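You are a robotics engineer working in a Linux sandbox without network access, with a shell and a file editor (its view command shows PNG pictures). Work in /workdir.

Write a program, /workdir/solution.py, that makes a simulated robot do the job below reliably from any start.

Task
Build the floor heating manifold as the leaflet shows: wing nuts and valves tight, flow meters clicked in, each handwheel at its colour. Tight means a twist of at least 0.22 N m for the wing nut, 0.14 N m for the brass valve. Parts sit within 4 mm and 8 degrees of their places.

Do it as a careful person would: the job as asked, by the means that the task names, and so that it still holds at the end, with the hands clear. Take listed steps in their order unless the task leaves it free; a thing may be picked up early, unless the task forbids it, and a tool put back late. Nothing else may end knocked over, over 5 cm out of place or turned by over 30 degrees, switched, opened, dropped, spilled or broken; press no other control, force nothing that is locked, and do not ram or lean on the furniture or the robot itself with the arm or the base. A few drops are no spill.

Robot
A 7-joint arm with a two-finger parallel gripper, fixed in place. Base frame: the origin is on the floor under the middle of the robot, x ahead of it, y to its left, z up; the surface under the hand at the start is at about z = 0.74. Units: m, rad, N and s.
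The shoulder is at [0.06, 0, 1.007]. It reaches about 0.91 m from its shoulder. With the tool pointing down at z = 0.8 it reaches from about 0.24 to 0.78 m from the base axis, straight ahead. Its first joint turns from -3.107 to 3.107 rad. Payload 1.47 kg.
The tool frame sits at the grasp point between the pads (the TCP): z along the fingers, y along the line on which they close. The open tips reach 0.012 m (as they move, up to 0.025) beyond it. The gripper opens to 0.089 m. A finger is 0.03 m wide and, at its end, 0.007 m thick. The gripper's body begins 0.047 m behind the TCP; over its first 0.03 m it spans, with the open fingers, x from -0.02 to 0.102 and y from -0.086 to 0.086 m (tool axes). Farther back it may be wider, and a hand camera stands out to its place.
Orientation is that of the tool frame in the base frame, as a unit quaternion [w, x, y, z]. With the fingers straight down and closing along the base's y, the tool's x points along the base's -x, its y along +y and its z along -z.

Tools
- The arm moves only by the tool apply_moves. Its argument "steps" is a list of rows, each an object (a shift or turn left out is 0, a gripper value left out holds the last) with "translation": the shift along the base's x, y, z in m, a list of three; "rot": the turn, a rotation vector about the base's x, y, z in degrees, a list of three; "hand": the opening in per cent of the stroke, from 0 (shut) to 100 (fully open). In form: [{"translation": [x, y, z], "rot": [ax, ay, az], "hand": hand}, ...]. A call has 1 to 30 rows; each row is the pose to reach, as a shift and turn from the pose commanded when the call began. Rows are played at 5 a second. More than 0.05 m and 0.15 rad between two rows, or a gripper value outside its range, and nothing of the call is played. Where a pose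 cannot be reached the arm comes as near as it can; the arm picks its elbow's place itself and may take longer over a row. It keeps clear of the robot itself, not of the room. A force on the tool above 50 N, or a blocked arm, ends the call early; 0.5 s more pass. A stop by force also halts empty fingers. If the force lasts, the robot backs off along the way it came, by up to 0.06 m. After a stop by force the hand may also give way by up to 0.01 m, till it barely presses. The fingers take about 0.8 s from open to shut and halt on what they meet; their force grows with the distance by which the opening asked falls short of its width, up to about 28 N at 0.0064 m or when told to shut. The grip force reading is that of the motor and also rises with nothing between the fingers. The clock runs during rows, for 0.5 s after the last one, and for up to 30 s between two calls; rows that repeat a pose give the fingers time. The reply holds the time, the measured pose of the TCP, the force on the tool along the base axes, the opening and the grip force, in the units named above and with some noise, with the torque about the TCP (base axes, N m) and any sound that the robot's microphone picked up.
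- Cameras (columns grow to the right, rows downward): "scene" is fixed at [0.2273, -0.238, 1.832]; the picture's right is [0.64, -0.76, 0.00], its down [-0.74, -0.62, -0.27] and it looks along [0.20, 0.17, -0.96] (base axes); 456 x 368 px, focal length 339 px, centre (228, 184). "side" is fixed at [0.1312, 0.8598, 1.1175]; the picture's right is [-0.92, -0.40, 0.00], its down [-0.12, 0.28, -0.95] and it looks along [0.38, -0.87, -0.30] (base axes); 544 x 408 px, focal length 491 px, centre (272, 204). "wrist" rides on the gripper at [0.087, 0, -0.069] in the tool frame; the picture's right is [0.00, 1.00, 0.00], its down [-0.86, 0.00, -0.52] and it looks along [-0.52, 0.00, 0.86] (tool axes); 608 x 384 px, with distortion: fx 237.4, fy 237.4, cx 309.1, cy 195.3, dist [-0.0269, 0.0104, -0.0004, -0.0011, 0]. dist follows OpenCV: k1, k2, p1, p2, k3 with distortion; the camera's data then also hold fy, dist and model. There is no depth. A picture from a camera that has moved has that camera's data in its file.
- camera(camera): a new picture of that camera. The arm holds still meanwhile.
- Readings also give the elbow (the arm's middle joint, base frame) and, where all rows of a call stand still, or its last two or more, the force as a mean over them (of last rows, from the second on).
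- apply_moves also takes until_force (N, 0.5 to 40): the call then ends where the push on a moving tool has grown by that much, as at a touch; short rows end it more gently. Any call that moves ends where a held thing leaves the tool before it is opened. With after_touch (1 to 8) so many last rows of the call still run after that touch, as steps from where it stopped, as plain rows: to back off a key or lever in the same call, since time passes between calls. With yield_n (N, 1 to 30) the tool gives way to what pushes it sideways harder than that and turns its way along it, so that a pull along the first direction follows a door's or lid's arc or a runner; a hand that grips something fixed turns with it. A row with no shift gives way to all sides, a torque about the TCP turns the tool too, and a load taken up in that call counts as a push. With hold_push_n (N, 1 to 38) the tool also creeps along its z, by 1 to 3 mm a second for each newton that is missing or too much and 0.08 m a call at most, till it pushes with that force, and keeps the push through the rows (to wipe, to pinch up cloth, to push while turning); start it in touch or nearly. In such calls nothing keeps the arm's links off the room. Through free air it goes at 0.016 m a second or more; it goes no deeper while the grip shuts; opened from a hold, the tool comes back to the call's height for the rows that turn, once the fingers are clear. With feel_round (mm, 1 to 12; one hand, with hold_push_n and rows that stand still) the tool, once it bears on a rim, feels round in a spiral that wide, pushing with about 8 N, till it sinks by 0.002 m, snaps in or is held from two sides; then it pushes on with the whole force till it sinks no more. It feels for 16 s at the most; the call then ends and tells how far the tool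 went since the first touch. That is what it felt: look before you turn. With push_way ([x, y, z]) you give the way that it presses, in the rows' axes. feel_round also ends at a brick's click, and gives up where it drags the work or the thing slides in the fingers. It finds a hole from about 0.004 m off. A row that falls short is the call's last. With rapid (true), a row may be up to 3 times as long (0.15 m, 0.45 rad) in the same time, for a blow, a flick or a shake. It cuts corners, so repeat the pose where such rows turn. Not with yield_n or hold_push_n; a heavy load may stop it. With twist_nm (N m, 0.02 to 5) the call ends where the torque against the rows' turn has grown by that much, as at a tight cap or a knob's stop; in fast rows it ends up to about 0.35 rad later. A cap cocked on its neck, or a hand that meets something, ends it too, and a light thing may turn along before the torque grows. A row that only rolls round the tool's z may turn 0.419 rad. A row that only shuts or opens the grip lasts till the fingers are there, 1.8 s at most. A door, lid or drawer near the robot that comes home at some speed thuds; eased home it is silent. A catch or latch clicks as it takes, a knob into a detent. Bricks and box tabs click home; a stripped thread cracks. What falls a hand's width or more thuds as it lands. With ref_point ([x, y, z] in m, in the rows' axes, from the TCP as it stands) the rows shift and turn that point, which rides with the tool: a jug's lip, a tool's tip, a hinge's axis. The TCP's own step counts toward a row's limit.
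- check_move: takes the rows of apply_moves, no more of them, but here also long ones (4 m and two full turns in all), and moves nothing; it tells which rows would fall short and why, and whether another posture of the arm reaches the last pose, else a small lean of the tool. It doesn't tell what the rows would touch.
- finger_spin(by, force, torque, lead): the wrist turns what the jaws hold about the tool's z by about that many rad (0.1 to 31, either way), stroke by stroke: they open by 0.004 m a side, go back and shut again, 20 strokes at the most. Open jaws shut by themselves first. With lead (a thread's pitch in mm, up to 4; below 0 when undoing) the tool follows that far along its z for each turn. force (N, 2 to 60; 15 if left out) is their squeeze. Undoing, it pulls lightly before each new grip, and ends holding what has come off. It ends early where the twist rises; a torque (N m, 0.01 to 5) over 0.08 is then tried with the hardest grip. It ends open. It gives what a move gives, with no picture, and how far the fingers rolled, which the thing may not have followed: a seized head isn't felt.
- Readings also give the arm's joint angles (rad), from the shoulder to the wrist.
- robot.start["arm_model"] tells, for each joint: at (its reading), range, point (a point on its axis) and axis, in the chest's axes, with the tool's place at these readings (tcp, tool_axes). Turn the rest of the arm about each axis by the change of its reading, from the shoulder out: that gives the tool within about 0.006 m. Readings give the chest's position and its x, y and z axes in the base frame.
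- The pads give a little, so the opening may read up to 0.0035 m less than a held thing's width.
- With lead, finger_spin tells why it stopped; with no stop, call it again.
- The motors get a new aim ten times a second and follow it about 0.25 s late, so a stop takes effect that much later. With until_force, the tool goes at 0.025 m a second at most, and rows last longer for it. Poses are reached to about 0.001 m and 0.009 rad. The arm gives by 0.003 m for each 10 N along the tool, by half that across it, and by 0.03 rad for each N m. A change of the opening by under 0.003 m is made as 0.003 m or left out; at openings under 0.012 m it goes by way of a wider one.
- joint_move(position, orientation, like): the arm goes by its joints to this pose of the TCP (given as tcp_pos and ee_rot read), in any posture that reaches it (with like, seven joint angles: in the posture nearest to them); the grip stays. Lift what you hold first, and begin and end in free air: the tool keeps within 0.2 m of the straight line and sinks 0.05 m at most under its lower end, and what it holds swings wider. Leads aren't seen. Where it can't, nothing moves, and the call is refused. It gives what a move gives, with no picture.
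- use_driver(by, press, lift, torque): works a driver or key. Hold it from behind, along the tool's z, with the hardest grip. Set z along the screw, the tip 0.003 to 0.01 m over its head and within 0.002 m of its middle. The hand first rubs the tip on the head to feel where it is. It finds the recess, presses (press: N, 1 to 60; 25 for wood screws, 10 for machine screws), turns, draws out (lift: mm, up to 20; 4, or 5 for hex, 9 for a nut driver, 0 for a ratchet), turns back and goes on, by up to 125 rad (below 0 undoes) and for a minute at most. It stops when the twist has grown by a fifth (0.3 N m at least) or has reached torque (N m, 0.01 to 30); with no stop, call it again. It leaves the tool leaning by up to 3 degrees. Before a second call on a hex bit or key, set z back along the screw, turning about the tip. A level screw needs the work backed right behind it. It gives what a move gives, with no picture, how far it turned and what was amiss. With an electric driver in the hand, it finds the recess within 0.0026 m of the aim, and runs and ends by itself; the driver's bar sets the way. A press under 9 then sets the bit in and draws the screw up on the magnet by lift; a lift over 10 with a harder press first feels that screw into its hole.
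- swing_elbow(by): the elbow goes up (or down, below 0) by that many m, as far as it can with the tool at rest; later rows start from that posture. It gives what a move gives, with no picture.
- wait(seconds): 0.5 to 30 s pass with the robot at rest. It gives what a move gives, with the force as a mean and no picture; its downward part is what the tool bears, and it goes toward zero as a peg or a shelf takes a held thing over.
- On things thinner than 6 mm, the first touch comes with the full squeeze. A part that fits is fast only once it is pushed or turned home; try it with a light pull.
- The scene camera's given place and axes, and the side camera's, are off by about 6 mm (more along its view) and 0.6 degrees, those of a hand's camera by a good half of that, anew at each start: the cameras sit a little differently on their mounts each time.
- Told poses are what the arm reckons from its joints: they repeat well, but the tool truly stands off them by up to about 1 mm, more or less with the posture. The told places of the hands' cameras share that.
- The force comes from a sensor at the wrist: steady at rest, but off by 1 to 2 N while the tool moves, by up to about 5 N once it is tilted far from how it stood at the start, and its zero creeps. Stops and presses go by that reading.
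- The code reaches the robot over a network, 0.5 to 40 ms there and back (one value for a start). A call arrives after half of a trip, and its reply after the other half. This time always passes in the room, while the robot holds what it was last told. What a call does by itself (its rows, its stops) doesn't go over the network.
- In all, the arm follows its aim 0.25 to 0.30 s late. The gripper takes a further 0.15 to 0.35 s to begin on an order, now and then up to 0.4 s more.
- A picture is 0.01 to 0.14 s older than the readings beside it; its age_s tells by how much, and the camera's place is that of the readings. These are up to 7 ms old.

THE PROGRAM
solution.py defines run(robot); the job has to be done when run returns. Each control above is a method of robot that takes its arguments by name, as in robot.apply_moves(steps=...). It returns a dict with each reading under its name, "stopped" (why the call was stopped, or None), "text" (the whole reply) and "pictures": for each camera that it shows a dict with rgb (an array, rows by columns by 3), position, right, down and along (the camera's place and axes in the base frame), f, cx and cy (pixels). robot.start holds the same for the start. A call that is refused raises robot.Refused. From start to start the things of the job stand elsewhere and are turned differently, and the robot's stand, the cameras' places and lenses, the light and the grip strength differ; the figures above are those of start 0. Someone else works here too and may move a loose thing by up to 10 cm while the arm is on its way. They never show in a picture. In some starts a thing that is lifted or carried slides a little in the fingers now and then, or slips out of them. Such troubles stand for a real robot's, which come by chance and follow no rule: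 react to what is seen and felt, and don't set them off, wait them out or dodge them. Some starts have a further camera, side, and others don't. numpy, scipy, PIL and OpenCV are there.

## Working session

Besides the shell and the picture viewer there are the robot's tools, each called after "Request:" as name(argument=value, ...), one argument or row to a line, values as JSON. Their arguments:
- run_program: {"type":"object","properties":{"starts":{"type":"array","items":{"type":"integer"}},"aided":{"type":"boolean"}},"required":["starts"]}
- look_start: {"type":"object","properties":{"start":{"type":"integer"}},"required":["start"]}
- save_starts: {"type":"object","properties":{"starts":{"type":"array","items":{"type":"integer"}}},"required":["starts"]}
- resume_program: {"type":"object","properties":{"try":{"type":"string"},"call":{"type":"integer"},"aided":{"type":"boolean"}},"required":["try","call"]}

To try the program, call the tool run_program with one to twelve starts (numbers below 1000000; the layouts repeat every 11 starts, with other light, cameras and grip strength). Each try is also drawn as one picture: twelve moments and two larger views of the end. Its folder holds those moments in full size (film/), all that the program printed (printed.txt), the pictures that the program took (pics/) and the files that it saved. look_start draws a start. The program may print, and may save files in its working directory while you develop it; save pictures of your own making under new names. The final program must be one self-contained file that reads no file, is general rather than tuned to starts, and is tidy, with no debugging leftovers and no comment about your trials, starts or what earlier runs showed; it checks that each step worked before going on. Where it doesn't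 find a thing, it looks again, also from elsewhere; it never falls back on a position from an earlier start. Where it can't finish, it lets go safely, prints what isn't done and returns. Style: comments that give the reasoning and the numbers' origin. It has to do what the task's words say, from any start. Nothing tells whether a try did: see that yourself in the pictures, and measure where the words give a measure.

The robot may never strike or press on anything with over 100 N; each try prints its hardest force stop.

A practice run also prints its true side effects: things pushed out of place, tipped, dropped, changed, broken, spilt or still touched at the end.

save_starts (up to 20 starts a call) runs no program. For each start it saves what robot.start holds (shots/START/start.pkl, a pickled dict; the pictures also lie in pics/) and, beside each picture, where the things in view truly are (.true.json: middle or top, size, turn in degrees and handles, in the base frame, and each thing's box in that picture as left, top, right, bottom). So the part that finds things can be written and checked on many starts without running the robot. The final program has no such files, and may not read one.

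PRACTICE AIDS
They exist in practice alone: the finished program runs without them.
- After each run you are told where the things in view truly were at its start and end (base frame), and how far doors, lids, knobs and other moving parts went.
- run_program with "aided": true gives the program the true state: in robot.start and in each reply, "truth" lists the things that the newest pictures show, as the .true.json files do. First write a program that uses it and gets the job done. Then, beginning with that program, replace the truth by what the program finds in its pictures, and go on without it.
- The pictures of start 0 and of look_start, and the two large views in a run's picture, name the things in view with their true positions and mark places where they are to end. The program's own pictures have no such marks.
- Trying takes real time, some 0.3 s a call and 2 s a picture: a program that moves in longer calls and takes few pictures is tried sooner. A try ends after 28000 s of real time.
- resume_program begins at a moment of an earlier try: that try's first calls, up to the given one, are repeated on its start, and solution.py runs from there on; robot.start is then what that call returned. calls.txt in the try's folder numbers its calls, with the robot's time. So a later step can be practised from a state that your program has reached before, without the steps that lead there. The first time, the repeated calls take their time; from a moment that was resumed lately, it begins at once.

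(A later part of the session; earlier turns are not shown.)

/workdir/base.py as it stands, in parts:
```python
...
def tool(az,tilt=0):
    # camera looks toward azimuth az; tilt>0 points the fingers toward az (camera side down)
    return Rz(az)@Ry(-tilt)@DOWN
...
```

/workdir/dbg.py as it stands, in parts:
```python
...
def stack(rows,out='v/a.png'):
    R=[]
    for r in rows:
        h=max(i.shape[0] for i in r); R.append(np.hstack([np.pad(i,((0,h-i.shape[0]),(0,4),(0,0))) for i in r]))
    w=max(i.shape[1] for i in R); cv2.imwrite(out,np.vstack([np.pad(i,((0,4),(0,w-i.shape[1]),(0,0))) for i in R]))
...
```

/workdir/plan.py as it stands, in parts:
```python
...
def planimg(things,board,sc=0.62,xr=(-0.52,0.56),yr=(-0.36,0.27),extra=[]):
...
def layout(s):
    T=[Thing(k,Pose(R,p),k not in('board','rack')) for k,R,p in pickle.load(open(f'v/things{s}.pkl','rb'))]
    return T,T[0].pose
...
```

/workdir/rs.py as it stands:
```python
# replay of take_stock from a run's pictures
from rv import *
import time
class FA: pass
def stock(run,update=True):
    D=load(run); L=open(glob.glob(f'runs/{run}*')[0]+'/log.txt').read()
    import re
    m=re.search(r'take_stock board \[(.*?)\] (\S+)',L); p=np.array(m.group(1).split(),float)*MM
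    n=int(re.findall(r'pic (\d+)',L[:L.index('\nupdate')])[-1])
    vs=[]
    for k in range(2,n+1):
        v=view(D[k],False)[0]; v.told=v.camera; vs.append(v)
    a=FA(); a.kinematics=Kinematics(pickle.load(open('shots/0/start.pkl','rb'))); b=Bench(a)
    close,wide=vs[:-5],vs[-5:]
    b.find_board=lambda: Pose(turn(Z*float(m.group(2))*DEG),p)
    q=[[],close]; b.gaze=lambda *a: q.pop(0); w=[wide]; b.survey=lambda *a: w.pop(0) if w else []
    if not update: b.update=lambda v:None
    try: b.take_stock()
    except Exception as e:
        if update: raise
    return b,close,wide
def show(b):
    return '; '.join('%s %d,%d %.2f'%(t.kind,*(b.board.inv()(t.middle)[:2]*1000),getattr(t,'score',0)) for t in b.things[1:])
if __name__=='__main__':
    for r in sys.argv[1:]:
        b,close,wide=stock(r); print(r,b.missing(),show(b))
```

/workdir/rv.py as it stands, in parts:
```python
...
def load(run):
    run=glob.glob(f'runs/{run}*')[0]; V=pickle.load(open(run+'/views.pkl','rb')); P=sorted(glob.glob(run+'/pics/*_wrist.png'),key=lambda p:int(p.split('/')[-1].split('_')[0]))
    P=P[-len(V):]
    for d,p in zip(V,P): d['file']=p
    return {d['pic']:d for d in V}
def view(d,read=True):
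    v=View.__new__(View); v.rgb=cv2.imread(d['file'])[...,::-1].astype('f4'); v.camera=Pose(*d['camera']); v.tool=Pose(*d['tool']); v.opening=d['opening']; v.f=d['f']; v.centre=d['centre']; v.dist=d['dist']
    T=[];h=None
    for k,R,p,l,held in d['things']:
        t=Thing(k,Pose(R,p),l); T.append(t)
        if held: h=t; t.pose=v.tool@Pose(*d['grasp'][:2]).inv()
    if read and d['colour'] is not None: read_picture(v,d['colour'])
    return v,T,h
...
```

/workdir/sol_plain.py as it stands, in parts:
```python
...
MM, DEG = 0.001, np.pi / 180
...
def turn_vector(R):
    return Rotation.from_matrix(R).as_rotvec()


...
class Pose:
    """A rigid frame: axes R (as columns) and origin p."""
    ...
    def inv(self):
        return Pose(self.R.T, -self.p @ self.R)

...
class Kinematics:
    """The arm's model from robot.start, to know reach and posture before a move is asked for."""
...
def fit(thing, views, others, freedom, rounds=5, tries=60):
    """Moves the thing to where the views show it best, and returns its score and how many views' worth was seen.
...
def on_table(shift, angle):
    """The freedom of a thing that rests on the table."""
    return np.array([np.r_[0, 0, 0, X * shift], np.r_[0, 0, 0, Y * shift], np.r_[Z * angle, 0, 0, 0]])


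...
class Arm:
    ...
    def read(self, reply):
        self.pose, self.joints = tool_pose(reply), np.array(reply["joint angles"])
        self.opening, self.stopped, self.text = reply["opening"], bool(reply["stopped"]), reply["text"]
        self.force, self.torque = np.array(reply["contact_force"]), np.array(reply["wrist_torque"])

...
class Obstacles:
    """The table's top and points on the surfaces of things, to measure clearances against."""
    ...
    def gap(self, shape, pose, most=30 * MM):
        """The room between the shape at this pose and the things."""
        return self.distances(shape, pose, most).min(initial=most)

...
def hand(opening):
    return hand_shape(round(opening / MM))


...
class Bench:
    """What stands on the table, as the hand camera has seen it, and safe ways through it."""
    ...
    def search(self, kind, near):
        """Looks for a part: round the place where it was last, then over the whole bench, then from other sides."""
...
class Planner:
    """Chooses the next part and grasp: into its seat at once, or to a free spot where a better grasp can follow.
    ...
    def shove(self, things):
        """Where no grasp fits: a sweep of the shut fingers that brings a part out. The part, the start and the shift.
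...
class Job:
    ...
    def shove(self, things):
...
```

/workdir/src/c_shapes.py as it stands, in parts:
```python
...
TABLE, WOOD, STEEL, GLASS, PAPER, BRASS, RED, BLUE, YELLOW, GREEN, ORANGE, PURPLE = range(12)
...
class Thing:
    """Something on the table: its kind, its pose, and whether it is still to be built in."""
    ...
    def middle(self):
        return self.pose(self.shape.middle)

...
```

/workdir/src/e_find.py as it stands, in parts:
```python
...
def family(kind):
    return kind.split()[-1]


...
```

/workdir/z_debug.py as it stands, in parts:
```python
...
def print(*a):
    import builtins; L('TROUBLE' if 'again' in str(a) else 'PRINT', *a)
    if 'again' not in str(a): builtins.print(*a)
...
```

```bash
cd /workdir && python3 ls.py 017 'push<.*36|fasten<install.*36' | cut -c1-140; python3 ls.py 017_start0 608 628 | cut -c1-120
```

```text
0: #314 t519 tighten [126.5 -1.5 101.0] q7 1.90 F [0.3 -0.6 0.3] Tz 0.36 o 15.3
0: #344 t560 push {force: 36} [-77.4 54.6 120.6] q7 -0.10 F [-14.1 -3.1 32.2] Tz -0.01 o 15.6 heard: snap
0: #406 t652 push {force: 36} [-27.2 53.9 122.0] q7 -0.06 F [0.6 -0.8 -0.6] Tz 0.00 o 15.3 STOP heard: snap
0: #453 t725 push {force: 36} [22.7 54.5 120.7] q7 -0.17 F [-2.2 -2.1 1.0] Tz 0.03 o 15.6 STOP heard: snap
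0: #527 t837 push {force: 36} [73.3 53.0 122.1] q7 0.10 F [-1.2 -0.4 0.4] Tz 0.01 o 15.6 STOP heard: snap
0: #571 t900 tighten [-75.3 -50.8 111.9] q7 -0.56 F [-1.0 -0.6 0.1] Tz 0.00 o 36.0
0: #575 t908 tighten [-74.8 -50.5 111.3] q7 -0.56 F [-0.8 -0.6 -0.3] Tz 0.00 o 36.0
0: #579 t916 tighten [-75.7 -50.3 110.6] q7 -0.56 F [-1.0 -0.8 -0.1] Tz 0.00 o 36.0
0: #583 t925 tighten [-75.3 -50.4 109.4] q7 -0.56 F [-0.8 -0.7 -0.3] Tz 0.02 o 36.0
0: #587 t933 tighten [-75.0 -50.3 108.6] q7 -0.56 F [-1.0 -0.8 0.0] Tz 0.00 o 36.0
0: #639 t1008 tighten [-24.1 -49.7 110.5] q7 -0.56 F [-1.0 -0.9 0.1] Tz 0.00 o 36.0
0: #643 t1017 tighten [-24.4 -49.5 109.5] q7 -0.56 F [-1.1 -1.4 -0.1] Tz 0.00 o 36.0
0: #647 t1025 tighten [-24.9 -49.5 108.8] q7 -0.56 F [-1.1 -1.3 0.0] Tz 0.00 o 36.0
0: #651 t1033 tighten [-24.1 -49.7 107.4] q7 -0.56 F [-1.0 -1.3 0.1] Tz 0.00 o 36.0
0: #655 t1042 tighten [-24.0 -50.0 106.3] q7 -0.56 F [-1.5 -1.3 -1.0] Tz 0.00 o 36.0
0: #726 t1146 tighten [25.1 -50.8 109.7] q7 -0.55 F [-1.2 -1.3 0.0] Tz 0.00 o 36.0
0: #730 t1154 tighten [24.9 -50.9 108.7] q7 -0.55 F [-1.5 -1.4 0.1] Tz 0.01 o 36.0
0: #734 t1162 tighten [25.1 -50.8 107.7] q7 -0.54 F [-1.5 -1.3 0.1] Tz 0.01 o 36.0
0: #738 t1170 tighten [25.2 -50.8 107.2] q7 -0.54 F [-1.3 -1.5 0.3] Tz 0.01 o 36.0
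0: #742 t1179 tighten [24.8 -50.7 106.5] q7 -0.53 F [-1.2 -1.4 0.2] Tz 0.00 o 36.0
0: #836 t1324 tighten [75.6 -50.5 109.4] q7 -0.56 F [-1.2 -1.5 0.8] Tz 0.02 o 36.0
0: #840 t1332 tighten [75.7 -51.0 108.6] q7 -0.55 F [-1.3 -1.6 0.8] Tz 0.02 o 36.0
0: #844 t1341 tighten [75.7 -50.8 108.0] q7 -0.55 F [-1.0 -1.5 0.8] Tz 0.02 o 36.0
0: #848 t1349 tighten [75.9 -50.9 107.1] q7 -0.54 F [-1.0 -1.5 0.9] Tz 0.01 o 36.0
0: #852 t1357 tighten [75.8 -50.9 106.7] q7 -0.54 F [-1.0 -1.7 0.6] Tz 0.02 o 36.0
0: #875 t1388 push {force: 2} [-75.4 -51.5 136.8] q7 0.13 F [0.0 -1.5 1.1] Tz 0.02 o 30.0 STOP
0: #876 t1395 push {force: 36} [-75.7 -50.6 125.0] q7 0.14 F [-2.0 -2.6 2.6] Tz 0.02 o 30.0 STOP
0: #883 t1408 fasten {force: 36} [-76.3 -49.4 141.9] q7 0.13 F [-1.2 -1.4 2.7] Tz 0.02 o 0.0 STOP
0: #899 t1428 push {force: 2} [-24.4 -51.0 136.4] q7 0.15 F [-0.8 -1.3 1.6] Tz 0.02 o 30.0 STOP
0: #900 t1434 push {force: 36} [-24.8 -49.6 124.1] q7 0.14 F [-13.9 -1.5 34.1] Tz 0.03 o 30.0
0: #908 t1449 fasten {force: 36} [-24.9 -49.9 141.8] q7 0.14 F [-1.3 -1.5 2.9] Tz 0.01 o 0.0 STOP
1: #364 t565 push {force: 36} [-75.0 52.7 123.1] q7 0.12 F [-8.5 -14.4 26.1] Tz 0.00 o 15.6 heard: snap
1: #415 t641 push {force: 36} [-24.9 52.9 123.4] q7 0.12 F [-0.2 0.0 0.5] Tz 0.02 o 15.2 STOP heard: snap
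1: #594 t895 push {force: 36} [25.0 53.9 122.7] q7 0.03 F [0.1 0.5 0.0] Tz 0.05 o 15.6 STOP heard: snap /
1: #666 t1000 push {force: 36} [75.0 53.0 123.3] q7 -0.06 F [-9.1 -8.7 26.9] Tz 0.01 o 15.2 heard: snap /
1: #746 t1120 tighten [-24.3 -51.4 110.3] q7 -0.54 F [-0.2 0.1 -0.5] Tz 0.03 o 36.1
1: #750 t1128 tighten [-24.6 -51.8 109.5] q7 -0.53 F [0.1 -0.1 -0.5] Tz 0.03 o 36.1
1: #754 t1136 tighten [-25.0 -51.9 108.7] q7 -0.54 F [-0.1 -0.2 -0.5] Tz 0.04 o 36.1
1: #758 t1143 tighten [-24.5 -52.2 107.5] q7 -0.54 F [-0.1 -0.2 -0.5] Tz 0.03 o 36.1
1: #762 t1150 tighten [-24.2 -51.7 107.2] q7 -0.55 F [0.2 -0.2 -0.3] Tz 0.04 o 36.1
1: #816 t1231 tighten [25.4 -51.6 107.4] q7 -0.54 F [0.5 -0.3 -0.6] Tz 0.04 o 36.1
1: #820 t1239 tighten [25.2 -51.1 106.7] q7 -0.53 F [0.3 0.0 -0.5] Tz 0.03 o 36.1
1: #824 t1246 tighten [25.5 -51.3 105.7] q7 -0.52 F [0.4 -0.3 -0.4] Tz 0.04 o 36.1
1: #828 t1254 tighten [25.0 -51.2 105.0] q7 -0.51 F [0.3 -0.5 -0.5] Tz 0.04 o 36.1
1: #832 t1261 tighten [25.7 -51.1 104.4] q7 -0.51 F [0.3 -0.1 -0.5] Tz 0.04 o 36.1
#611 t965 reach [-23.3 -50.5 115.9] q7 -2.10 F [-0.9 -0.9 -0.9] Tz 0.00 o 23.1
#612 t966 reach [-24.4 -49.2 117.1] q7 -2.10 F [-0.8 -0.9 -0.6] Tz 0.00 o 23.1
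#613 t967 reach [-23.3 -50.7 116.6] q7 -2.10 F [-0.9 -1.2 -0.7] Tz 0.01 o 23.1
#614 pic 93 fasten
truth in tool [-2.4 0.5 0.3] tilt 1 believed 0
#615 t969 start_thread {force: 2} [-24.5 -51.5 111.3] q7 -2.10 F [-2.1 1.8 -0.9] Tz 0.01 o 23.1 STOP
#616 t972 start_thread {hold_push_n: 4} [-25.3 -51.0 111.0] q7 2.53 F [-4.3 4.2 5.1] Tz 0.00 o 23.1
#617 t974 start_thread [-23.7 -50.9 113.8] q7 2.53 F [-0.8 -0.8 -0.5] Tz 0.00 o 23.1
#618 t975 start_thread [-23.9 -50.6 117.7] q7 2.53 F [-0.9 -0.9 -0.7] Tz 0.00 o 23.1
#619 t978 start_thread [-23.7 -51.1 117.6] q7 -2.01 F [-0.9 -1.1 -0.9] Tz 0.01 o 23.1
#620 t979 fasten [-23.3 -51.3 116.3] q7 -2.00 F [-1.1 -1.2 -0.8] Tz 0.00 o 23.1
#621 t980 reach [-24.2 -48.8 117.4] q7 -2.09 F [-0.9 -0.9 -0.4] Tz 0.01 o 23.1
#622 t981 reach [-24.1 -49.1 116.0] q7 -2.09 F [-1.1 -1.1 -0.5] Tz 0.01 o 23.1
#623 pic 94 fasten
truth in tool [-1.0 0.9 0.7] tilt 6 believed 0
#624 t983 start_thread {force: 2} [-24.3 -48.4 112.8] q7 -2.09 F [-1.3 -1.1 0.6] Tz 0.01 o 23.1 STOP
#625 t987 start_thread {hold_push_n: 4} [-24.5 -48.3 113.0] q7 2.53 F [-0.2 0.5 2.9] Tz 0.02 o 23.1
#626 t988 start_thread [-24.0 -49.2 116.2] q7 2.53 F [-1.0 -1.0 -0.5] Tz 0.01 o 23.1
#627 t989 start_thread [-24.1 -49.3 120.3] q7 2.52 F [-1.0 -1.2 -0.8] Tz 0.01 o 23.1
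#628 t992 start_thread [-24.1 -48.8 119.8] q7 -2.02 F [-0.9 -1.1 -0.8] Tz 0.01 o 23.1
```

```bash
cd /workdir && python3 ls.py 017_start0 646 664 | cut -c1-120;  python3 ls.py 017_start0 869 884 | cut -c1-120; python3 ls.py 017 'truth in tool' | awk '{printf "%s %s %s %s t%s/%s | ", $2,$6,$7,$8,$10,$12}'
```

```text
#646 t1023 fingers<tighten [-24.2 -52.7 108.6] q7 2.54 F [-1.1 -1.1 0.0] Tz 0.01 o 36.0
#647 t1025 tighten [-24.9 -49.5 108.8] q7 -0.56 F [-1.1 -1.3 0.0] Tz 0.00 o 36.0
#648 t1027 fingers<tighten [-26.1 -50.8 108.8] q7 -0.56 F [-3.7 1.6 1.0] Tz 0.02 o 22.8
#649 t1029 tighten {twist_nm: 0.14} [-24.2 -52.6 108.0] q7 2.54 F [-8.6 -0.5 2.8] Tz 0.03 o 22.8
#650 t1031 fingers<tighten [-24.2 -52.6 108.0] q7 2.54 F [-1.1 -1.2 -0.1] Tz 0.00 o 36.0
#651 t1033 tighten [-24.1 -49.7 107.4] q7 -0.56 F [-1.0 -1.3 0.1] Tz 0.00 o 36.0
#652 t1035 fingers<tighten [-25.6 -51.3 107.5] q7 -0.56 F [-4.5 2.0 1.3] Tz 0.01 o 23.1
#653 t1037 tighten {twist_nm: 0.14} [-24.5 -52.3 106.7] q7 2.53 F [-8.0 -0.9 2.8] Tz 0.04 o 23.1
#654 t1039 fingers<tighten [-24.5 -52.3 106.7] q7 2.53 F [-1.0 -1.3 -0.1] Tz 0.00 o 36.0
#655 t1042 tighten [-24.0 -50.0 106.3] q7 -0.56 F [-1.5 -1.3 -1.0] Tz 0.00 o 36.0
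#656 t1043 fingers<tighten [-25.7 -51.3 107.0] q7 -0.56 F [-4.6 2.3 1.2] Tz 0.01 o 22.8
#657 t1045 tighten {twist_nm: 0.14} [-25.0 -51.8 106.6] q7 1.33 F [-2.0 0.1 -0.2] Tz -0.21 o 23.1 STOP stopped in row 7:
#658 t1046 tighten [-25.0 -51.8 106.6] q7 1.39 F [-1.4 -1.0 -0.3] Tz 0.24 o 23.1
#659 t1047 tighten [-25.0 -51.8 106.5] q7 1.46 F [-1.1 -1.1 -0.1] Tz 0.23 o 23.1
#660 t1048 tighten [-25.2 -51.8 106.5] q7 1.52 F [-3.0 0.5 0.2] Tz 0.64 o 23.1
#661 t1050 fingers<release [-24.7 -51.6 106.7] q7 1.54 F [-1.2 -1.4 -0.2] Tz 0.00 o 35.1
#662 t1051 reach<release [-24.7 -51.7 156.4] q7 1.52 F [-1.4 -1.2 -0.2] Tz 0.00 o 35.1
#663 pic 96 fasten
install DONE valve [-24.0 -51.8 89.0] tilt 0 t=1051 (1.3s)
best valve [450.0 11.9 11.7] tilt 90 cost 20.1 w 38.0 open 52.0 builds False -> [-300.0 0.0 11.7] (0.6s)
#664 t1054 fingers<pick [-24.8 -51.7 156.3] q7 1.52 F [-1.2 -1.2 -0.1] Tz 0.00 o 52.5
#872 t1385 reach [-74.8 -51.5 141.2] q7 0.12 F [-1.0 -1.5 0.9] Tz 0.02 o 30.0
#873 t1386 reach [-75.6 -52.3 141.4] q7 0.13 F [-1.0 -1.2 1.0] Tz 0.02 o 30.0
#874 pic 122 fasten
truth in tool [0.3 -0.2 0.5] tilt 0 believed 0
#875 t1388 push {force: 2} [-75.4 -51.5 136.8] q7 0.13 F [0.0 -1.5 1.1] Tz 0.02 o 30.0 STOP
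#876 t1395 push {force: 36} [-75.7 -50.6 125.0] q7 0.14 F [-2.0 -2.6 2.6] Tz 0.02 o 30.0 STOP
#877 t1396 fingers<release [-75.7 -50.6 125.0] q7 0.14 F [-0.8 -1.3 1.0] Tz 0.02 o 41.7
#878 t1398 reach<release [-75.7 -51.2 174.7] q7 0.13 F [-1.0 -1.4 0.8] Tz 0.01 o 41.7
#879 pic 123 fasten
#880 t1400 fingers [-75.7 -51.1 174.6] q7 0.13 F [-0.9 -1.6 0.7] Tz 0.01 o 0.0
#881 t1401 reach [-75.8 -50.7 150.4] q7 0.13 F [-1.0 -1.4 0.8] Tz 0.01 o 0.0
#882 t1404 fasten {force: 2} [-76.1 -49.9 141.9] q7 0.13 F [-0.8 -1.4 1.1] Tz 0.02 o 0.0 STOP
#883 t1408 fasten {force: 36} [-76.3 -49.4 141.9] q7 0.13 F [-1.2 -1.4 2.7] Tz 0.02 o 0.0 STOP
#884 t1409 reach [-74.8 -51.8 171.7] q7 0.13 F [-0.9 -1.4 0.8] Tz 0.01 o 0.0
install DONE yellow wheel [-75.6 -50.6 107.0] tilt 0 t=1409 (0.9s)
best green wheel [210.1 -131.8 11.0] tilt 0 cost 0.0 w 30.0 open 44.0 builds True -> [-24.0 -51.8 96.0] (0.1s)
36 [-0.0 0.0 -0.3] t0/0 | 44 [-0.9 -0.7 0.3] t0/0 | 57 [-0.1 -0.0 -0.3] t0/0 | 65 [-1.0 -1.0 0.6] t0/0 | 78 [1.2 -0.2 0.2] t0/0 | 86 [1.7 0.1 0.4] t0/0 | 99 [-0.3 0.6 0.2] t0/0 | 105 [-0.5 0.4 -0.3] t1/0 | 117 [1.2 -0.6 0.2] t90/90 | 122 [1.0 -0.1 0.5] t18/18 | 146 [0.9 0.6 -0.3] t0/0 | 154 [-1.3 0.6 -0.3] t0/0 | 222 [0.9 -0.4 0.2] t90/90 | 227 [1.9 0.6 0.1] t91/90 | 239 [0.8 -0.8 0.4] t90/90 | 244 [0.3 -0.2 0.9] t18/18 | 256 [1.0 0.7 -0.3] t0/0 | 262 [-0.2 0.1 0.6] t0/0 | 334 [-0.3 0.4 0.7] t0/0 | 342 [0.4 0.3 -0.0] t0/0 | 419 [1.7 -0.0 -0.3] t99/99 | 433 [1.6 -0.4 0.7] t6/6 | 445 [-0.8 0.6 -0.3] t1/0 | 451 [-0.6 0.2 -0.2] t0/0 | 466 [1.2 0.5 0.3] t99/99 | 471 [-0.3 1.1 -0.1] t99/99 | 483 [1.0 0.4 -0.2] t99/99 | 505 [1.2 -0.8 0.4] t3/3 | 517 [-0.6 0.5 -0.3] t0/0 | 525 [-0.5 0.2 -0.0] t0/0 | 548 [-0.3 0.5 0.2] t0/0 | 555 [-1.6 0.4 0.5] t0/0 | 565 [-0.0 1.0 0.2] t6/0 | 606 [-0.5 0.4 0.2] t0/0 | 614 [-2.4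 0.5 0.3] t1/0 | 623 [-1.0 0.9 0.7] t6/0 | 633 [-0.5 -0.1 0.3] t6/0 | 772 [-0.0 0.8 -0.1] t90/90 | 777 [0.6 0.8 0.6] t90/90 | 789 [0.0 1.0 -0.3] t90/90 | 812 [0.8 -0.2 0.6] t6/6 | 824 [0.5 0.9 0.2] t0/0 | 830 [-1.0 0.7 0.3] t0/0 | 867 [0.2 0.4 0.2] t0/0 | 874 [0.3 -0.2 0.5] t0/0 | 40    t/ | 
```

```bash
cd /workdir && python3 - <<'E'
from rv import *
D=load('017_start0'); print([(k,[t[0] for t in d['things'] if t[4]]) for k,d in D.items() if d['who']=='fasten' and d['grasp']])
E
python3 rv.py 017_start0 z 28 43 57 88 93 122
```

```text
[(15, ['red bar']), (19, ['blue bar']), (23, ['strap']), (27, ['strap']), (38, ['nut']), (48, ['nut']), (56, ['meter']), (63, ['meter']), (70, ['meter']), (80, ['meter']), (88, ['valve']), (89, ['valve']), (93, ['valve']), (94, ['valve']), (95, ['valve']), (105, ['valve']), (118, ['valve']), (122, ['yellow wheel']), (126, ['green wheel'])]
```

View /workdir/v/a.png

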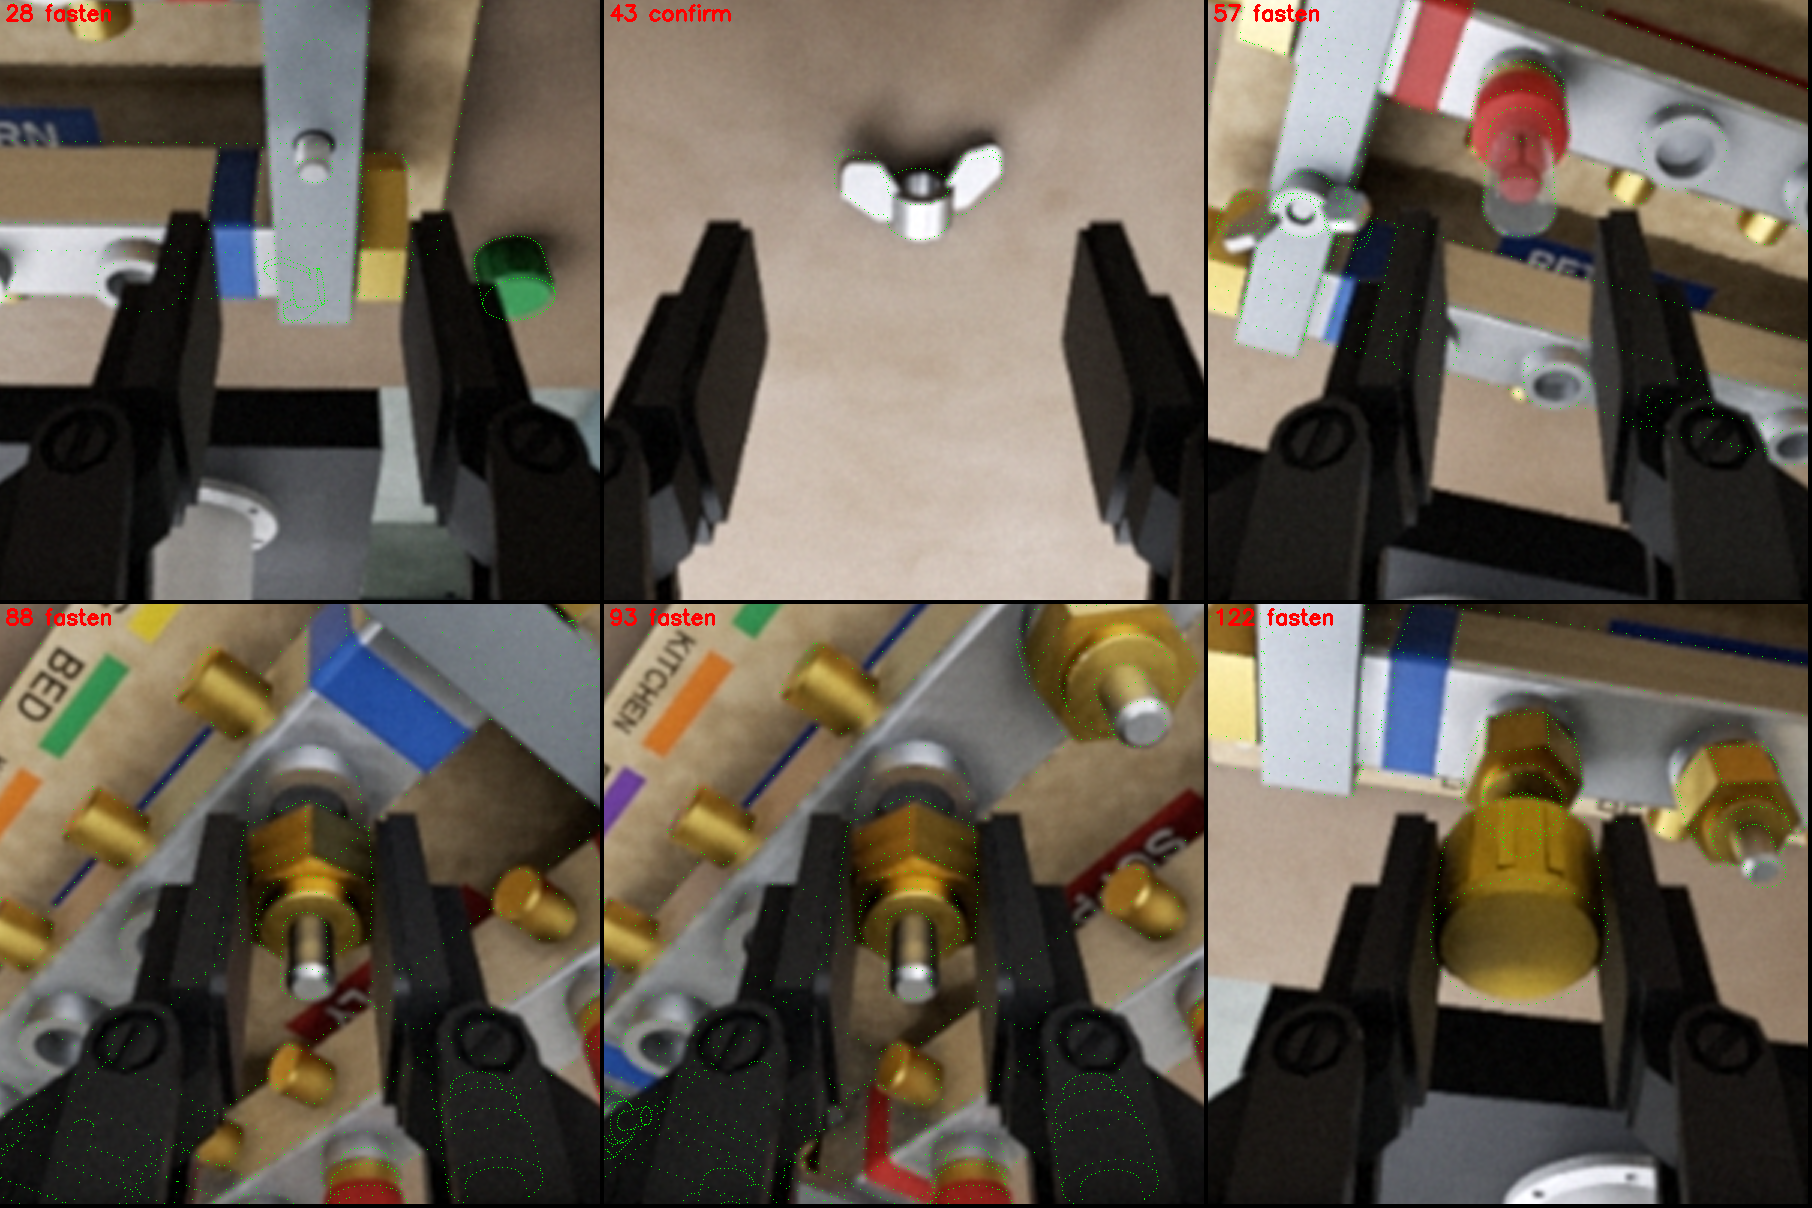

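```bash
cd /workdir && cat > x4.py <<'E'
from rs import *
import re
np.set_printoptions(precision=1,suppress=True,linewidth=150)
for run in sys.argv[1:]:
    D=load(run); L=open(glob.glob(f'runs/{run}*')[0]+'/log.txt').read()
    for k,d in D.items():
        if not d['grasp'] or d['who']!='fasten': continue
        v,T,h=view(d); kind=family(h.kind)
        if kind not in('meter','valve','wheel'): continue
        m=re.search(r'pic %d .*\n\s+truth in tool \[(.*?)\] tilt (\d+)'%k,L); tr=np.array(m.group(1).split(),float) if m else None
        A=[t for t in T if not t.loose and family(t.kind)==('valve' if kind=='wheel' else 'bar')]; a=min(A,key=lambda t:norm((t.middle-h.middle)[:2]))
        p0=a.middle
        for size in 1,0.4: sc,seen=fit(a,[v],[t for t in T if t is not a],size*on_table(1.2*MM,0),tries=90)
        corr=v.tool.R.T@(a.middle-p0)*1000
        P0=h.pose; m0=h.middle; R=v.tool.R
        for size in 1,0.4: s2,seen2=fit(h,[v],[],size*np.array([np.r_[0,0,0,R[:,0]*1.5*MM],np.r_[0,0,0,R[:,2]*1.5*MM],np.r_[R[:,1]*0.06,0,0,0]]),tries=90)
        print(k,kind,'truth',tr,m and m.group(2),'anchor',corr[:2],'%.2f %.2f'%(sc,seen),'hand',R.T@(h.middle-m0)*1000,'%.1f'%(turn_vector(h.pose.R@P0.R.T)@R[:,1]/DEG),'%.2f %.2f'%(s2,seen2))
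E
python3 x4.py 017_start0 017_start1
```

```text
56 meter truth [ 0.4  0.3 -0. ] 0 anchor [ 0.6 -0.5] 0.80 0.86 hand [-0.4 -0.   1.3] -0.7 0.82 0.78
63 meter truth None None anchor [ 0.3 -0.2] 0.77 0.80 hand [-0.9  0.   0.9] -1.5 0.91 0.55
70 meter truth [-0.6  0.2 -0.2] 0 anchor [-0.  -0.1] 0.77 0.75 hand [-1.3  0.   1.1] -2.2 0.83 0.76
80 meter truth [-0.5  0.2 -0. ] 0 anchor [-0.6 -0. ] 0.88 0.67 hand [-0.7  0.   0.3] -1.9 0.81 0.76
88 valve truth [-1.6  0.4  0.5] 0 anchor [0.4 1.1] 0.88 0.57 hand [-2.8  0.   2.1] -0.8 0.80 0.83
89 valve truth [-0.   1.   0.2] 6 anchor [0.1 1. ] 0.88 0.56 hand [-1.5  0.   1.9] -6.8 0.84 0.84
93 valve truth [-2.4  0.5  0.3] 1 anchor [0.7 1.3] 0.90 0.58 hand [-3.3  0.   2. ] 0.1 0.86 0.82
94 valve truth [-1.   0.9  0.7] 6 anchor [0.6 1.1] 0.86 0.63 hand [-1.5 -0.   1.7] -7.2 0.86 0.83
95 valve truth [-0.5 -0.1  0.3] 6 anchor [0.8 1.4] 0.90 0.60 hand [-1.5  0.   2. ] -6.9 0.83 0.83
105 valve truth None None anchor [0.4 0.3] 0.77 0.53 hand [-2.4  0.   1.8] 0.7 0.85 0.82
118 valve truth [-1.   0.7  0.3] 0 anchor [ 0.7 -0.3] 0.31 0.32 hand [-1.7  0.   1.5] 1.5 0.83 0.82
122 wheel truth [ 0.3 -0.2  0.5] 0 anchor [0.1 0.7] 0.72 0.69 hand [-2.4 -0.   3.5] -3.4 0.73 1.00
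126 wheel truth [-1.2  0.3  0.3] 0 anchor [-0.3 -0.7] 0.75 0.68 hand [-3.2 -0.   3.4] -2.6 0.95 1.00
53 meter truth [-0.  -0.3  0.1] 0 anchor [-0.2 -0.8] 0.84 0.80 hand [-1.1  0.   1.4] -1.3 0.84 0.78
60 meter truth [-0.2 -0.2  0.1] 0 anchor [-0.2 -0.9] 0.76 0.75 hand [-0.6 -0.   0.6] -1.6 0.96 0.58
88 meter truth [-0.6  0.6  0.4] 1 anchor [ 0.1 -0.3] 0.79 0.72 hand [-1.1  0.   0.6] -1.3 0.85 0.78
98 meter truth None None anchor [0.2 0.3] 0.85 0.67 hand [-0.6 -0.   0.4] -1.7 0.91 0.56
106 valve truth [ 0.1 -0.   0.9] 0 anchor [0.8 1. ] 0.87 0.84 hand [ 1.  -0.  -0.4] -4.6 0.71 1.00
110 valve truth [-0.2 -0.4  0.6] 0 anchor [0.4 0.3] 0.86 0.78 hand [ 0.7 -0.   0. ] -1.8 0.76 1.00
117 valve truth None None anchor [-0.1  0.2] 0.70 0.58 hand [-0.7  0.   0.9] -1.5 0.95 0.82
```

```bash
cd /workdir && python3 - <<'E'
import re,glob
for f in sorted(glob.glob('runs/017*/log.txt')):
    L=open(f).read().split('\n'); o=''
    for i,l in enumerate(L):
        g=lambda l:(float(re.search(r'(\S+)\] q7',l).group(1)),float(re.search(r'q7 (\S+)',l).group(1)),float(re.search(r'Tz (\S+)',l).group(1)),float(re.search(r' o (\S+)',l).group(1)))
        if 'start_thread' in l and 'until_force' in l:
            o+='\n touch %.1f turned %.1f pull %s'%(g(l)[0],g(L[i+1])[0],re.search(r'(\S+)\] Tz',L[i+2]).group(1))
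        if 'twist_nm' in l:
            o+=' .'
            if 'STOP' in l:
                o+=' z%.1f q%.2f T%.2f:'%g(l)[:3]; j=i+1
                while 'fingers' not in L[j]: o+=' %.2f'%g(L[j])[2]; j+=1
                o+=' o%.1f'%g(L[j-1])[3]
    print(f,o)
E
grep -h "heard" runs/017*/log.txt | sed 's/.*heard/heard/' | cut -c1-30 | sort | uniq -c; python3 ls.py 017 'push.*force.: 2' | cut -c1-90; python3 ls.py 017 'measure'
```

```text
runs/017_start0/log.txt 
 touch 108.4 turned 107.3 pull -5.0 . . . . . . . . . . . z101.3 q1.29 T-0.13: 0.08 0.08 0.06 0.00 0.15 0.34 0.63 o15.3
 touch 108.2 turned 107.1 pull -7.1 . . . . . . . . . . . z101.1 q1.65 T-0.14: 0.06 0.04 0.05 0.36 0.47 o15.3
 touch 112.5 turned 112.1 pull -0.6
 touch 113.8 turned 111.2 pull -6.8 . . . . . z108.0 q1.40 T-0.22: 0.25 0.25 0.66 o23.7
 touch 111.3 turned 111.0 pull -0.5
 touch 112.8 turned 113.0 pull -0.5
 touch 112.2 turned 109.4 pull -5.6 . . . . . z106.6 q1.33 T-0.21: 0.24 0.23 0.64 o23.1
 touch 109.5 turned 108.4 pull -10.7 . . . . . z106.6 q0.78 T-0.21: 0.26 0.40 o23.1
 touch 111.1 turned 108.1 pull -6.3 . . . . . z106.2 q1.35 T-0.13: 0.25 0.52 o23.1
runs/017_start1/log.txt 
 touch 108.1 turned 107.3 pull -4.8 . . . . . . . . . . . z101.0 q1.57 T-0.17: 0.32 0.17 0.39 0.33 0.50 o15.2
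 touch 110.0 turned 108.8 pull -7.3 . . . . . . . . . . . . z102.9 q1.17 T-0.11: 0.04 0.03 -0.01 0.11 0.34 0.52 o15.2
 touch 110.5 turned 109.2 pull -6.6 . . . . . z105.7 q1.15 T-0.07: 0.26 0.47 o23.1
 touch 111.2 turned 109.9 pull -6.7 . . . . . z107.1 q0.67 T0.00: 0.38 o25.3
 touch 108.9 turned 107.7 pull -5.8 . . . . . z104.1 q1.00 T-0.01: 0.28 0.28 0.66 o23.5
      6 heard: snap
      2 heard: snap / stops so far: 3
0: #343 t555 push {force: 2} [-76.6 53.5 124.9] q7 -0.11 F [-0.1 -0.5 -0.2] Tz 0.01 o 15.6
0: #405 t647 push {force: 2} [-26.8 53.6 123.7] q7 -0.06 F [-0.3 -0.6 0.2] Tz 0.01 o 15.3 
0: #452 t720 push {force: 2} [23.1 53.3 124.6] q7 -0.17 F [-0.4 -0.7 -0.2] Tz 0.00 o 15.6
0: #526 t832 push {force: 2} [73.5 53.0 123.9] q7 0.09 F [-0.4 -0.7 -0.1] Tz 0.01 o 15.6
0: #875 t1388 push {force: 2} [-75.4 -51.5 136.8] q7 0.13 F [0.0 -1.5 1.1] Tz 0.02 o 30.0 
0: #899 t1428 push {force: 2} [-24.4 -51.0 136.4] q7 0.15 F [-0.8 -1.3 1.6] Tz 0.02 o 30.0
1: #363 t559 push {force: 2} [-74.3 52.9 128.8] q7 0.12 F [-0.2 -0.1 -0.2] Tz 0.03 o 15.6 
1: #414 t636 push {force: 2} [-24.8 52.8 124.9] q7 0.12 F [-0.1 0.1 -0.4] Tz 0.03 o 15.2 S
1: #593 t890 push {force: 2} [25.6 53.2 124.0] q7 0.03 F [0.1 0.9 0.2] Tz 0.02 o 15.6 STOP
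1: #665 t995 push {force: 2} [75.8 53.1 128.8] q7 -0.06 F [-0.4 -0.1 0.2] Tz 0.03 o 15.2 S
0: #202 t329 tighten {twist_nm: 0.22} [-124.4 0.6 101.3] q7 1.29 F [-0.7 -0.2 0.0] Tz -0.13 o 15.6 STOP stopped in row 7: the torque grew by the amount a
0: #310 t515 tighten {twist_nm: 0.22} [126.7 -1.2 101.1] q7 1.65 F [-1.3 0.1 0.2] Tz -0.14 o 15.6 STOP stopped in row 8: the torque grew by the amount as
0: 326 measure red bar [-9.3 47.4 54.0] tilt 0 yaw 0.01 score 0.78 (0.5s)
0: 540 measure blue bar [-7.6 -56.3 54.0] tilt 0 yaw -0.01 score 0.80 (0.7s)
0: #589 t936 tighten {twist_nm: 0.14} [-74.9 -51.7 108.0] q7 1.40 F [-1.6 0.4 -0.2] Tz -0.22 o 23.1 STOP stopped in row 7: the torque grew by the amount 
0: #657 t1045 tighten {twist_nm: 0.14} [-25.0 -51.8 106.6] q7 1.33 F [-2.0 0.1 -0.2] Tz -0.21 o 23.1 STOP stopped in row 7: the torque grew by the amount
0: #744 t1182 tighten {twist_nm: 0.14} [25.2 -51.1 106.6] q7 0.78 F [-1.2 -1.7 0.3] Tz -0.21 o 22.8 STOP stopped in row 5: the torque grew by the amount 
0: #854 t1360 tighten {twist_nm: 0.14} [75.4 -52.1 106.2] q7 1.35 F [-1.4 -1.6 0.4] Tz -0.13 o 22.8 STOP stopped in row 7: the torque grew by the amount 
1: #202 t314 tighten {twist_nm: 0.22} [-124.6 0.6 101.0] q7 1.57 F [0.4 1.1 0.2] Tz -0.17 o 14.7 STOP stopped in row 7: the torque grew by the amount ask
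1: #330 t520 tighten {twist_nm: 0.22} [125.3 0.6 102.9] q7 1.17 F [1.6 -0.5 0.5] Tz -0.11 o 15.6 STOP stopped in row 6: the torque grew by the amount ask
1: 347 measure red bar [-7.1 47.1 54.0] tilt 0 yaw 0.05 score 0.80 (0.5s)
1: #460 t697 reach<swing<travel [-283.0 -63.6 131.5] q7 1.32 F [0.2 -0.8 -0.2] Tz 0.12 o 24.9 STOP stopped in row 2: the arm was blocked (arm near the ro
1: #491 t746 reach<swing<travel [-301.4 -57.2 130.4] q7 -0.17 F [-0.1 -0.3 -0.3] Tz 0.05 o 24.9 STOP stopped in row 3: the arm was blocked (arm near the 
1: #524 t792 reach<swing<travel [-289.8 -68.9 129.6] q7 0.32 F [0.0 -0.5 -0.5] Tz 0.07 o 24.4 STOP stopped in row 2: the arm was blocked (arm near the ro
1: 680 measure blue bar [-7.3 -57.2 54.0] tilt 0 yaw -0.01 score 0.84 (0.7s)
1: #720 t1083 tighten {twist_nm: 0.14} [-75.4 -52.1 105.7] q7 1.15 F [-1.2 0.0 -0.3] Tz -0.07 o 22.9 STOP stopped in row 6: the torque grew by the amount
1: #764 t1153 tighten {twist_nm: 0.14} [-24.5 -51.5 107.1] q7 0.67 F [1.5 1.4 -0.5] Tz 0.00 o 25.3 STOP stopped in row 5: the torque grew by the amount a
1: #834 t1264 tighten {twist_nm: 0.14} [25.8 -51.0 104.1] q7 1.00 F [2.6 -0.2 -0.1] Tz -0.01 o 23.1 STOP stopped in row 6: the torque grew by the amount 
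```

```bash
cd /workdir && cat > x5.py <<'E'
from plan import *
from dbg import stack
ims=[]
for s in range(11):
    T,b=layout(s); T+=[Thing(k,b@Pose(p=np.array([0,y,51])*MM)) for k,y in(('red bar',52),('blue bar',-52))]
    im=planimg(T,b,1.0,(0.08,0.53),(-0.24,0.27)); cv2.putText(im,str(s),(5,20),0,0.7,(255,255,255),2); ims.append(im)
stack([ims[i:i+4] for i in range(0,11,4)])
E
python3 x5.py
```

```text
(no output)
```

View /workdir/v/a.png

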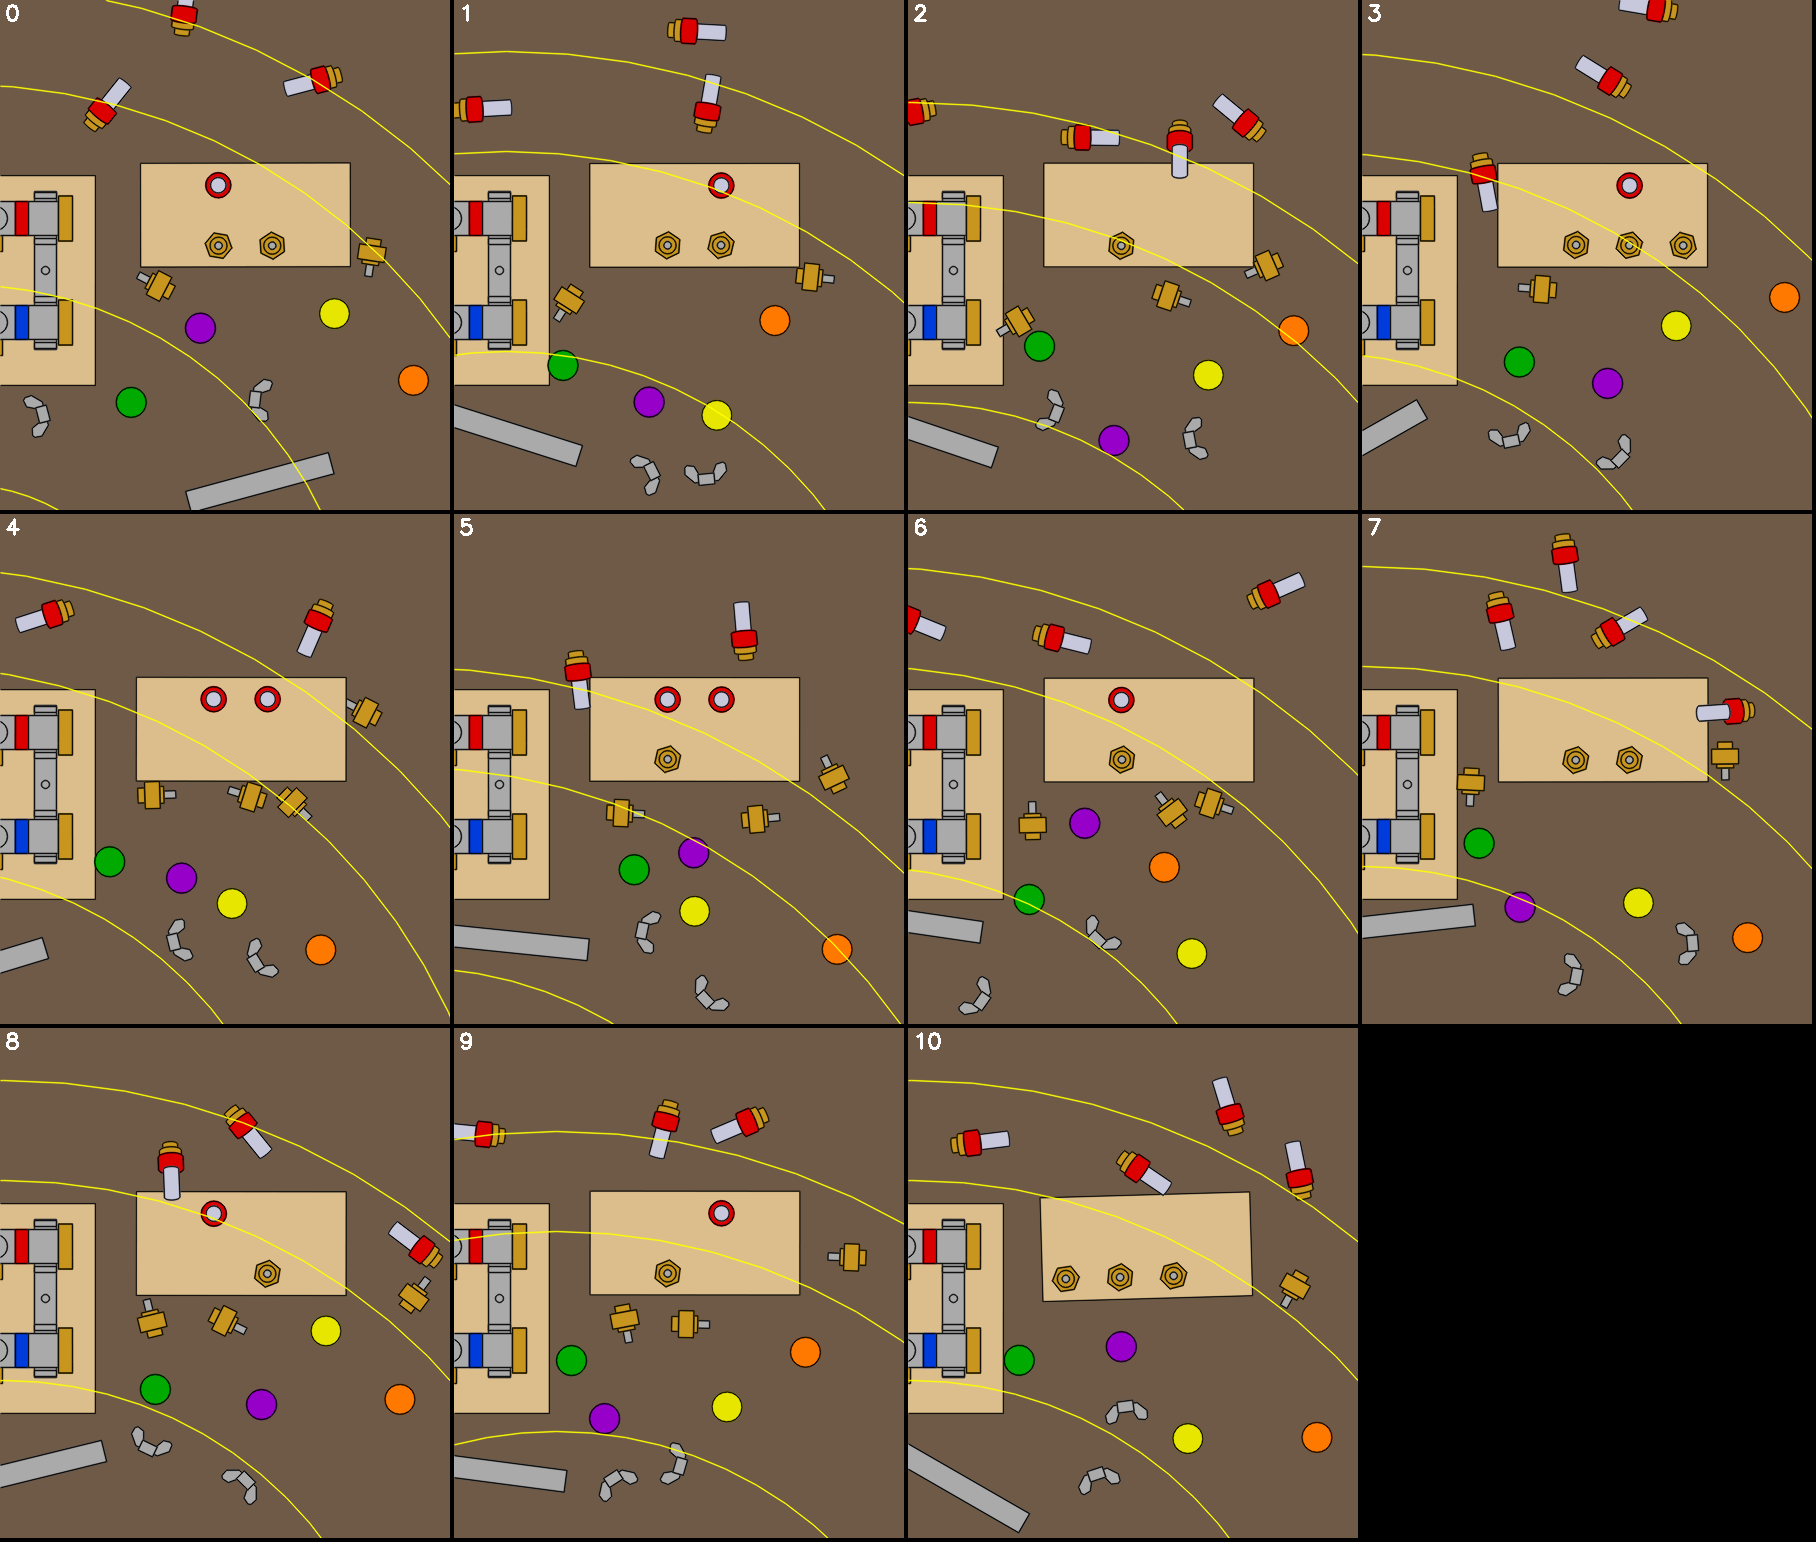

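```bash
cd /workdir && cat >> rs.py <<'E'
def bench_at(run,pic,first=14):
    D=load(run); s=int(run.split('start')[1]); a=FA(); a.kinematics=Kinematics(pickle.load(open(f'shots/{s%11}/start.pkl','rb'))); b=Bench(a)
    v,T,h=view(D[pic],False); b.things=T; b.board=T[0].pose; b.table=b.board.p[2]
    b.table_top=Delaunay([t.middle[:2] for t in view(D[first],False)[1] if t.kind!='leaflet']); return b,h,D
E
cat > x3.py <<'E'
from rs import *
from plan import planimg
np.set_printoptions(precision=2,suppress=True,linewidth=150)
b,h,D=bench_at('017_start1',118); pl=Planner(b)
for t in b.things:
    if t.kind=='valve' and b.board.inv()(t.middle)[0]<100: t.loose=False
t,start,sh=pl.shove([t for t in b.things if t.kind=='valve' and t.loose]); S=b.board.inv()@start; print(S.p*1000,S.R,b.board.R.T@sh*1000)
for back in 0,0.007,0.015,0.025:
    P=start.back(back); H=hand(0)
    print(back,[(x.kind,round(Obstacles(0,[x]).gap(H,P)*1000,1)) for x in b.things if Obstacles(0,[x]).gap(H,P)<0.015])
P=start.back(0.015)
stack([[planimg(b.things,b.board,3,(0.05,0.3),(-0.14,0.1),[(P(h.points),TABLE) for h in hand(0).hulls[:k]]) for k in (2,7)]])
E
python3 x3.py
```

```text
Traceback (most recent call last):
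  File "/workdir/x3.py", line 7, in <module>
    t,start,sh=pl.shove([t for t in b.things if t.kind=='valve' and t.loose]); S=b.board.inv()@start; print(S.p*1000,S.R,b.board.R.T@sh*1000)
    ^^^^^^^^^^
TypeError: cannot unpack non-iterable NoneType object
```

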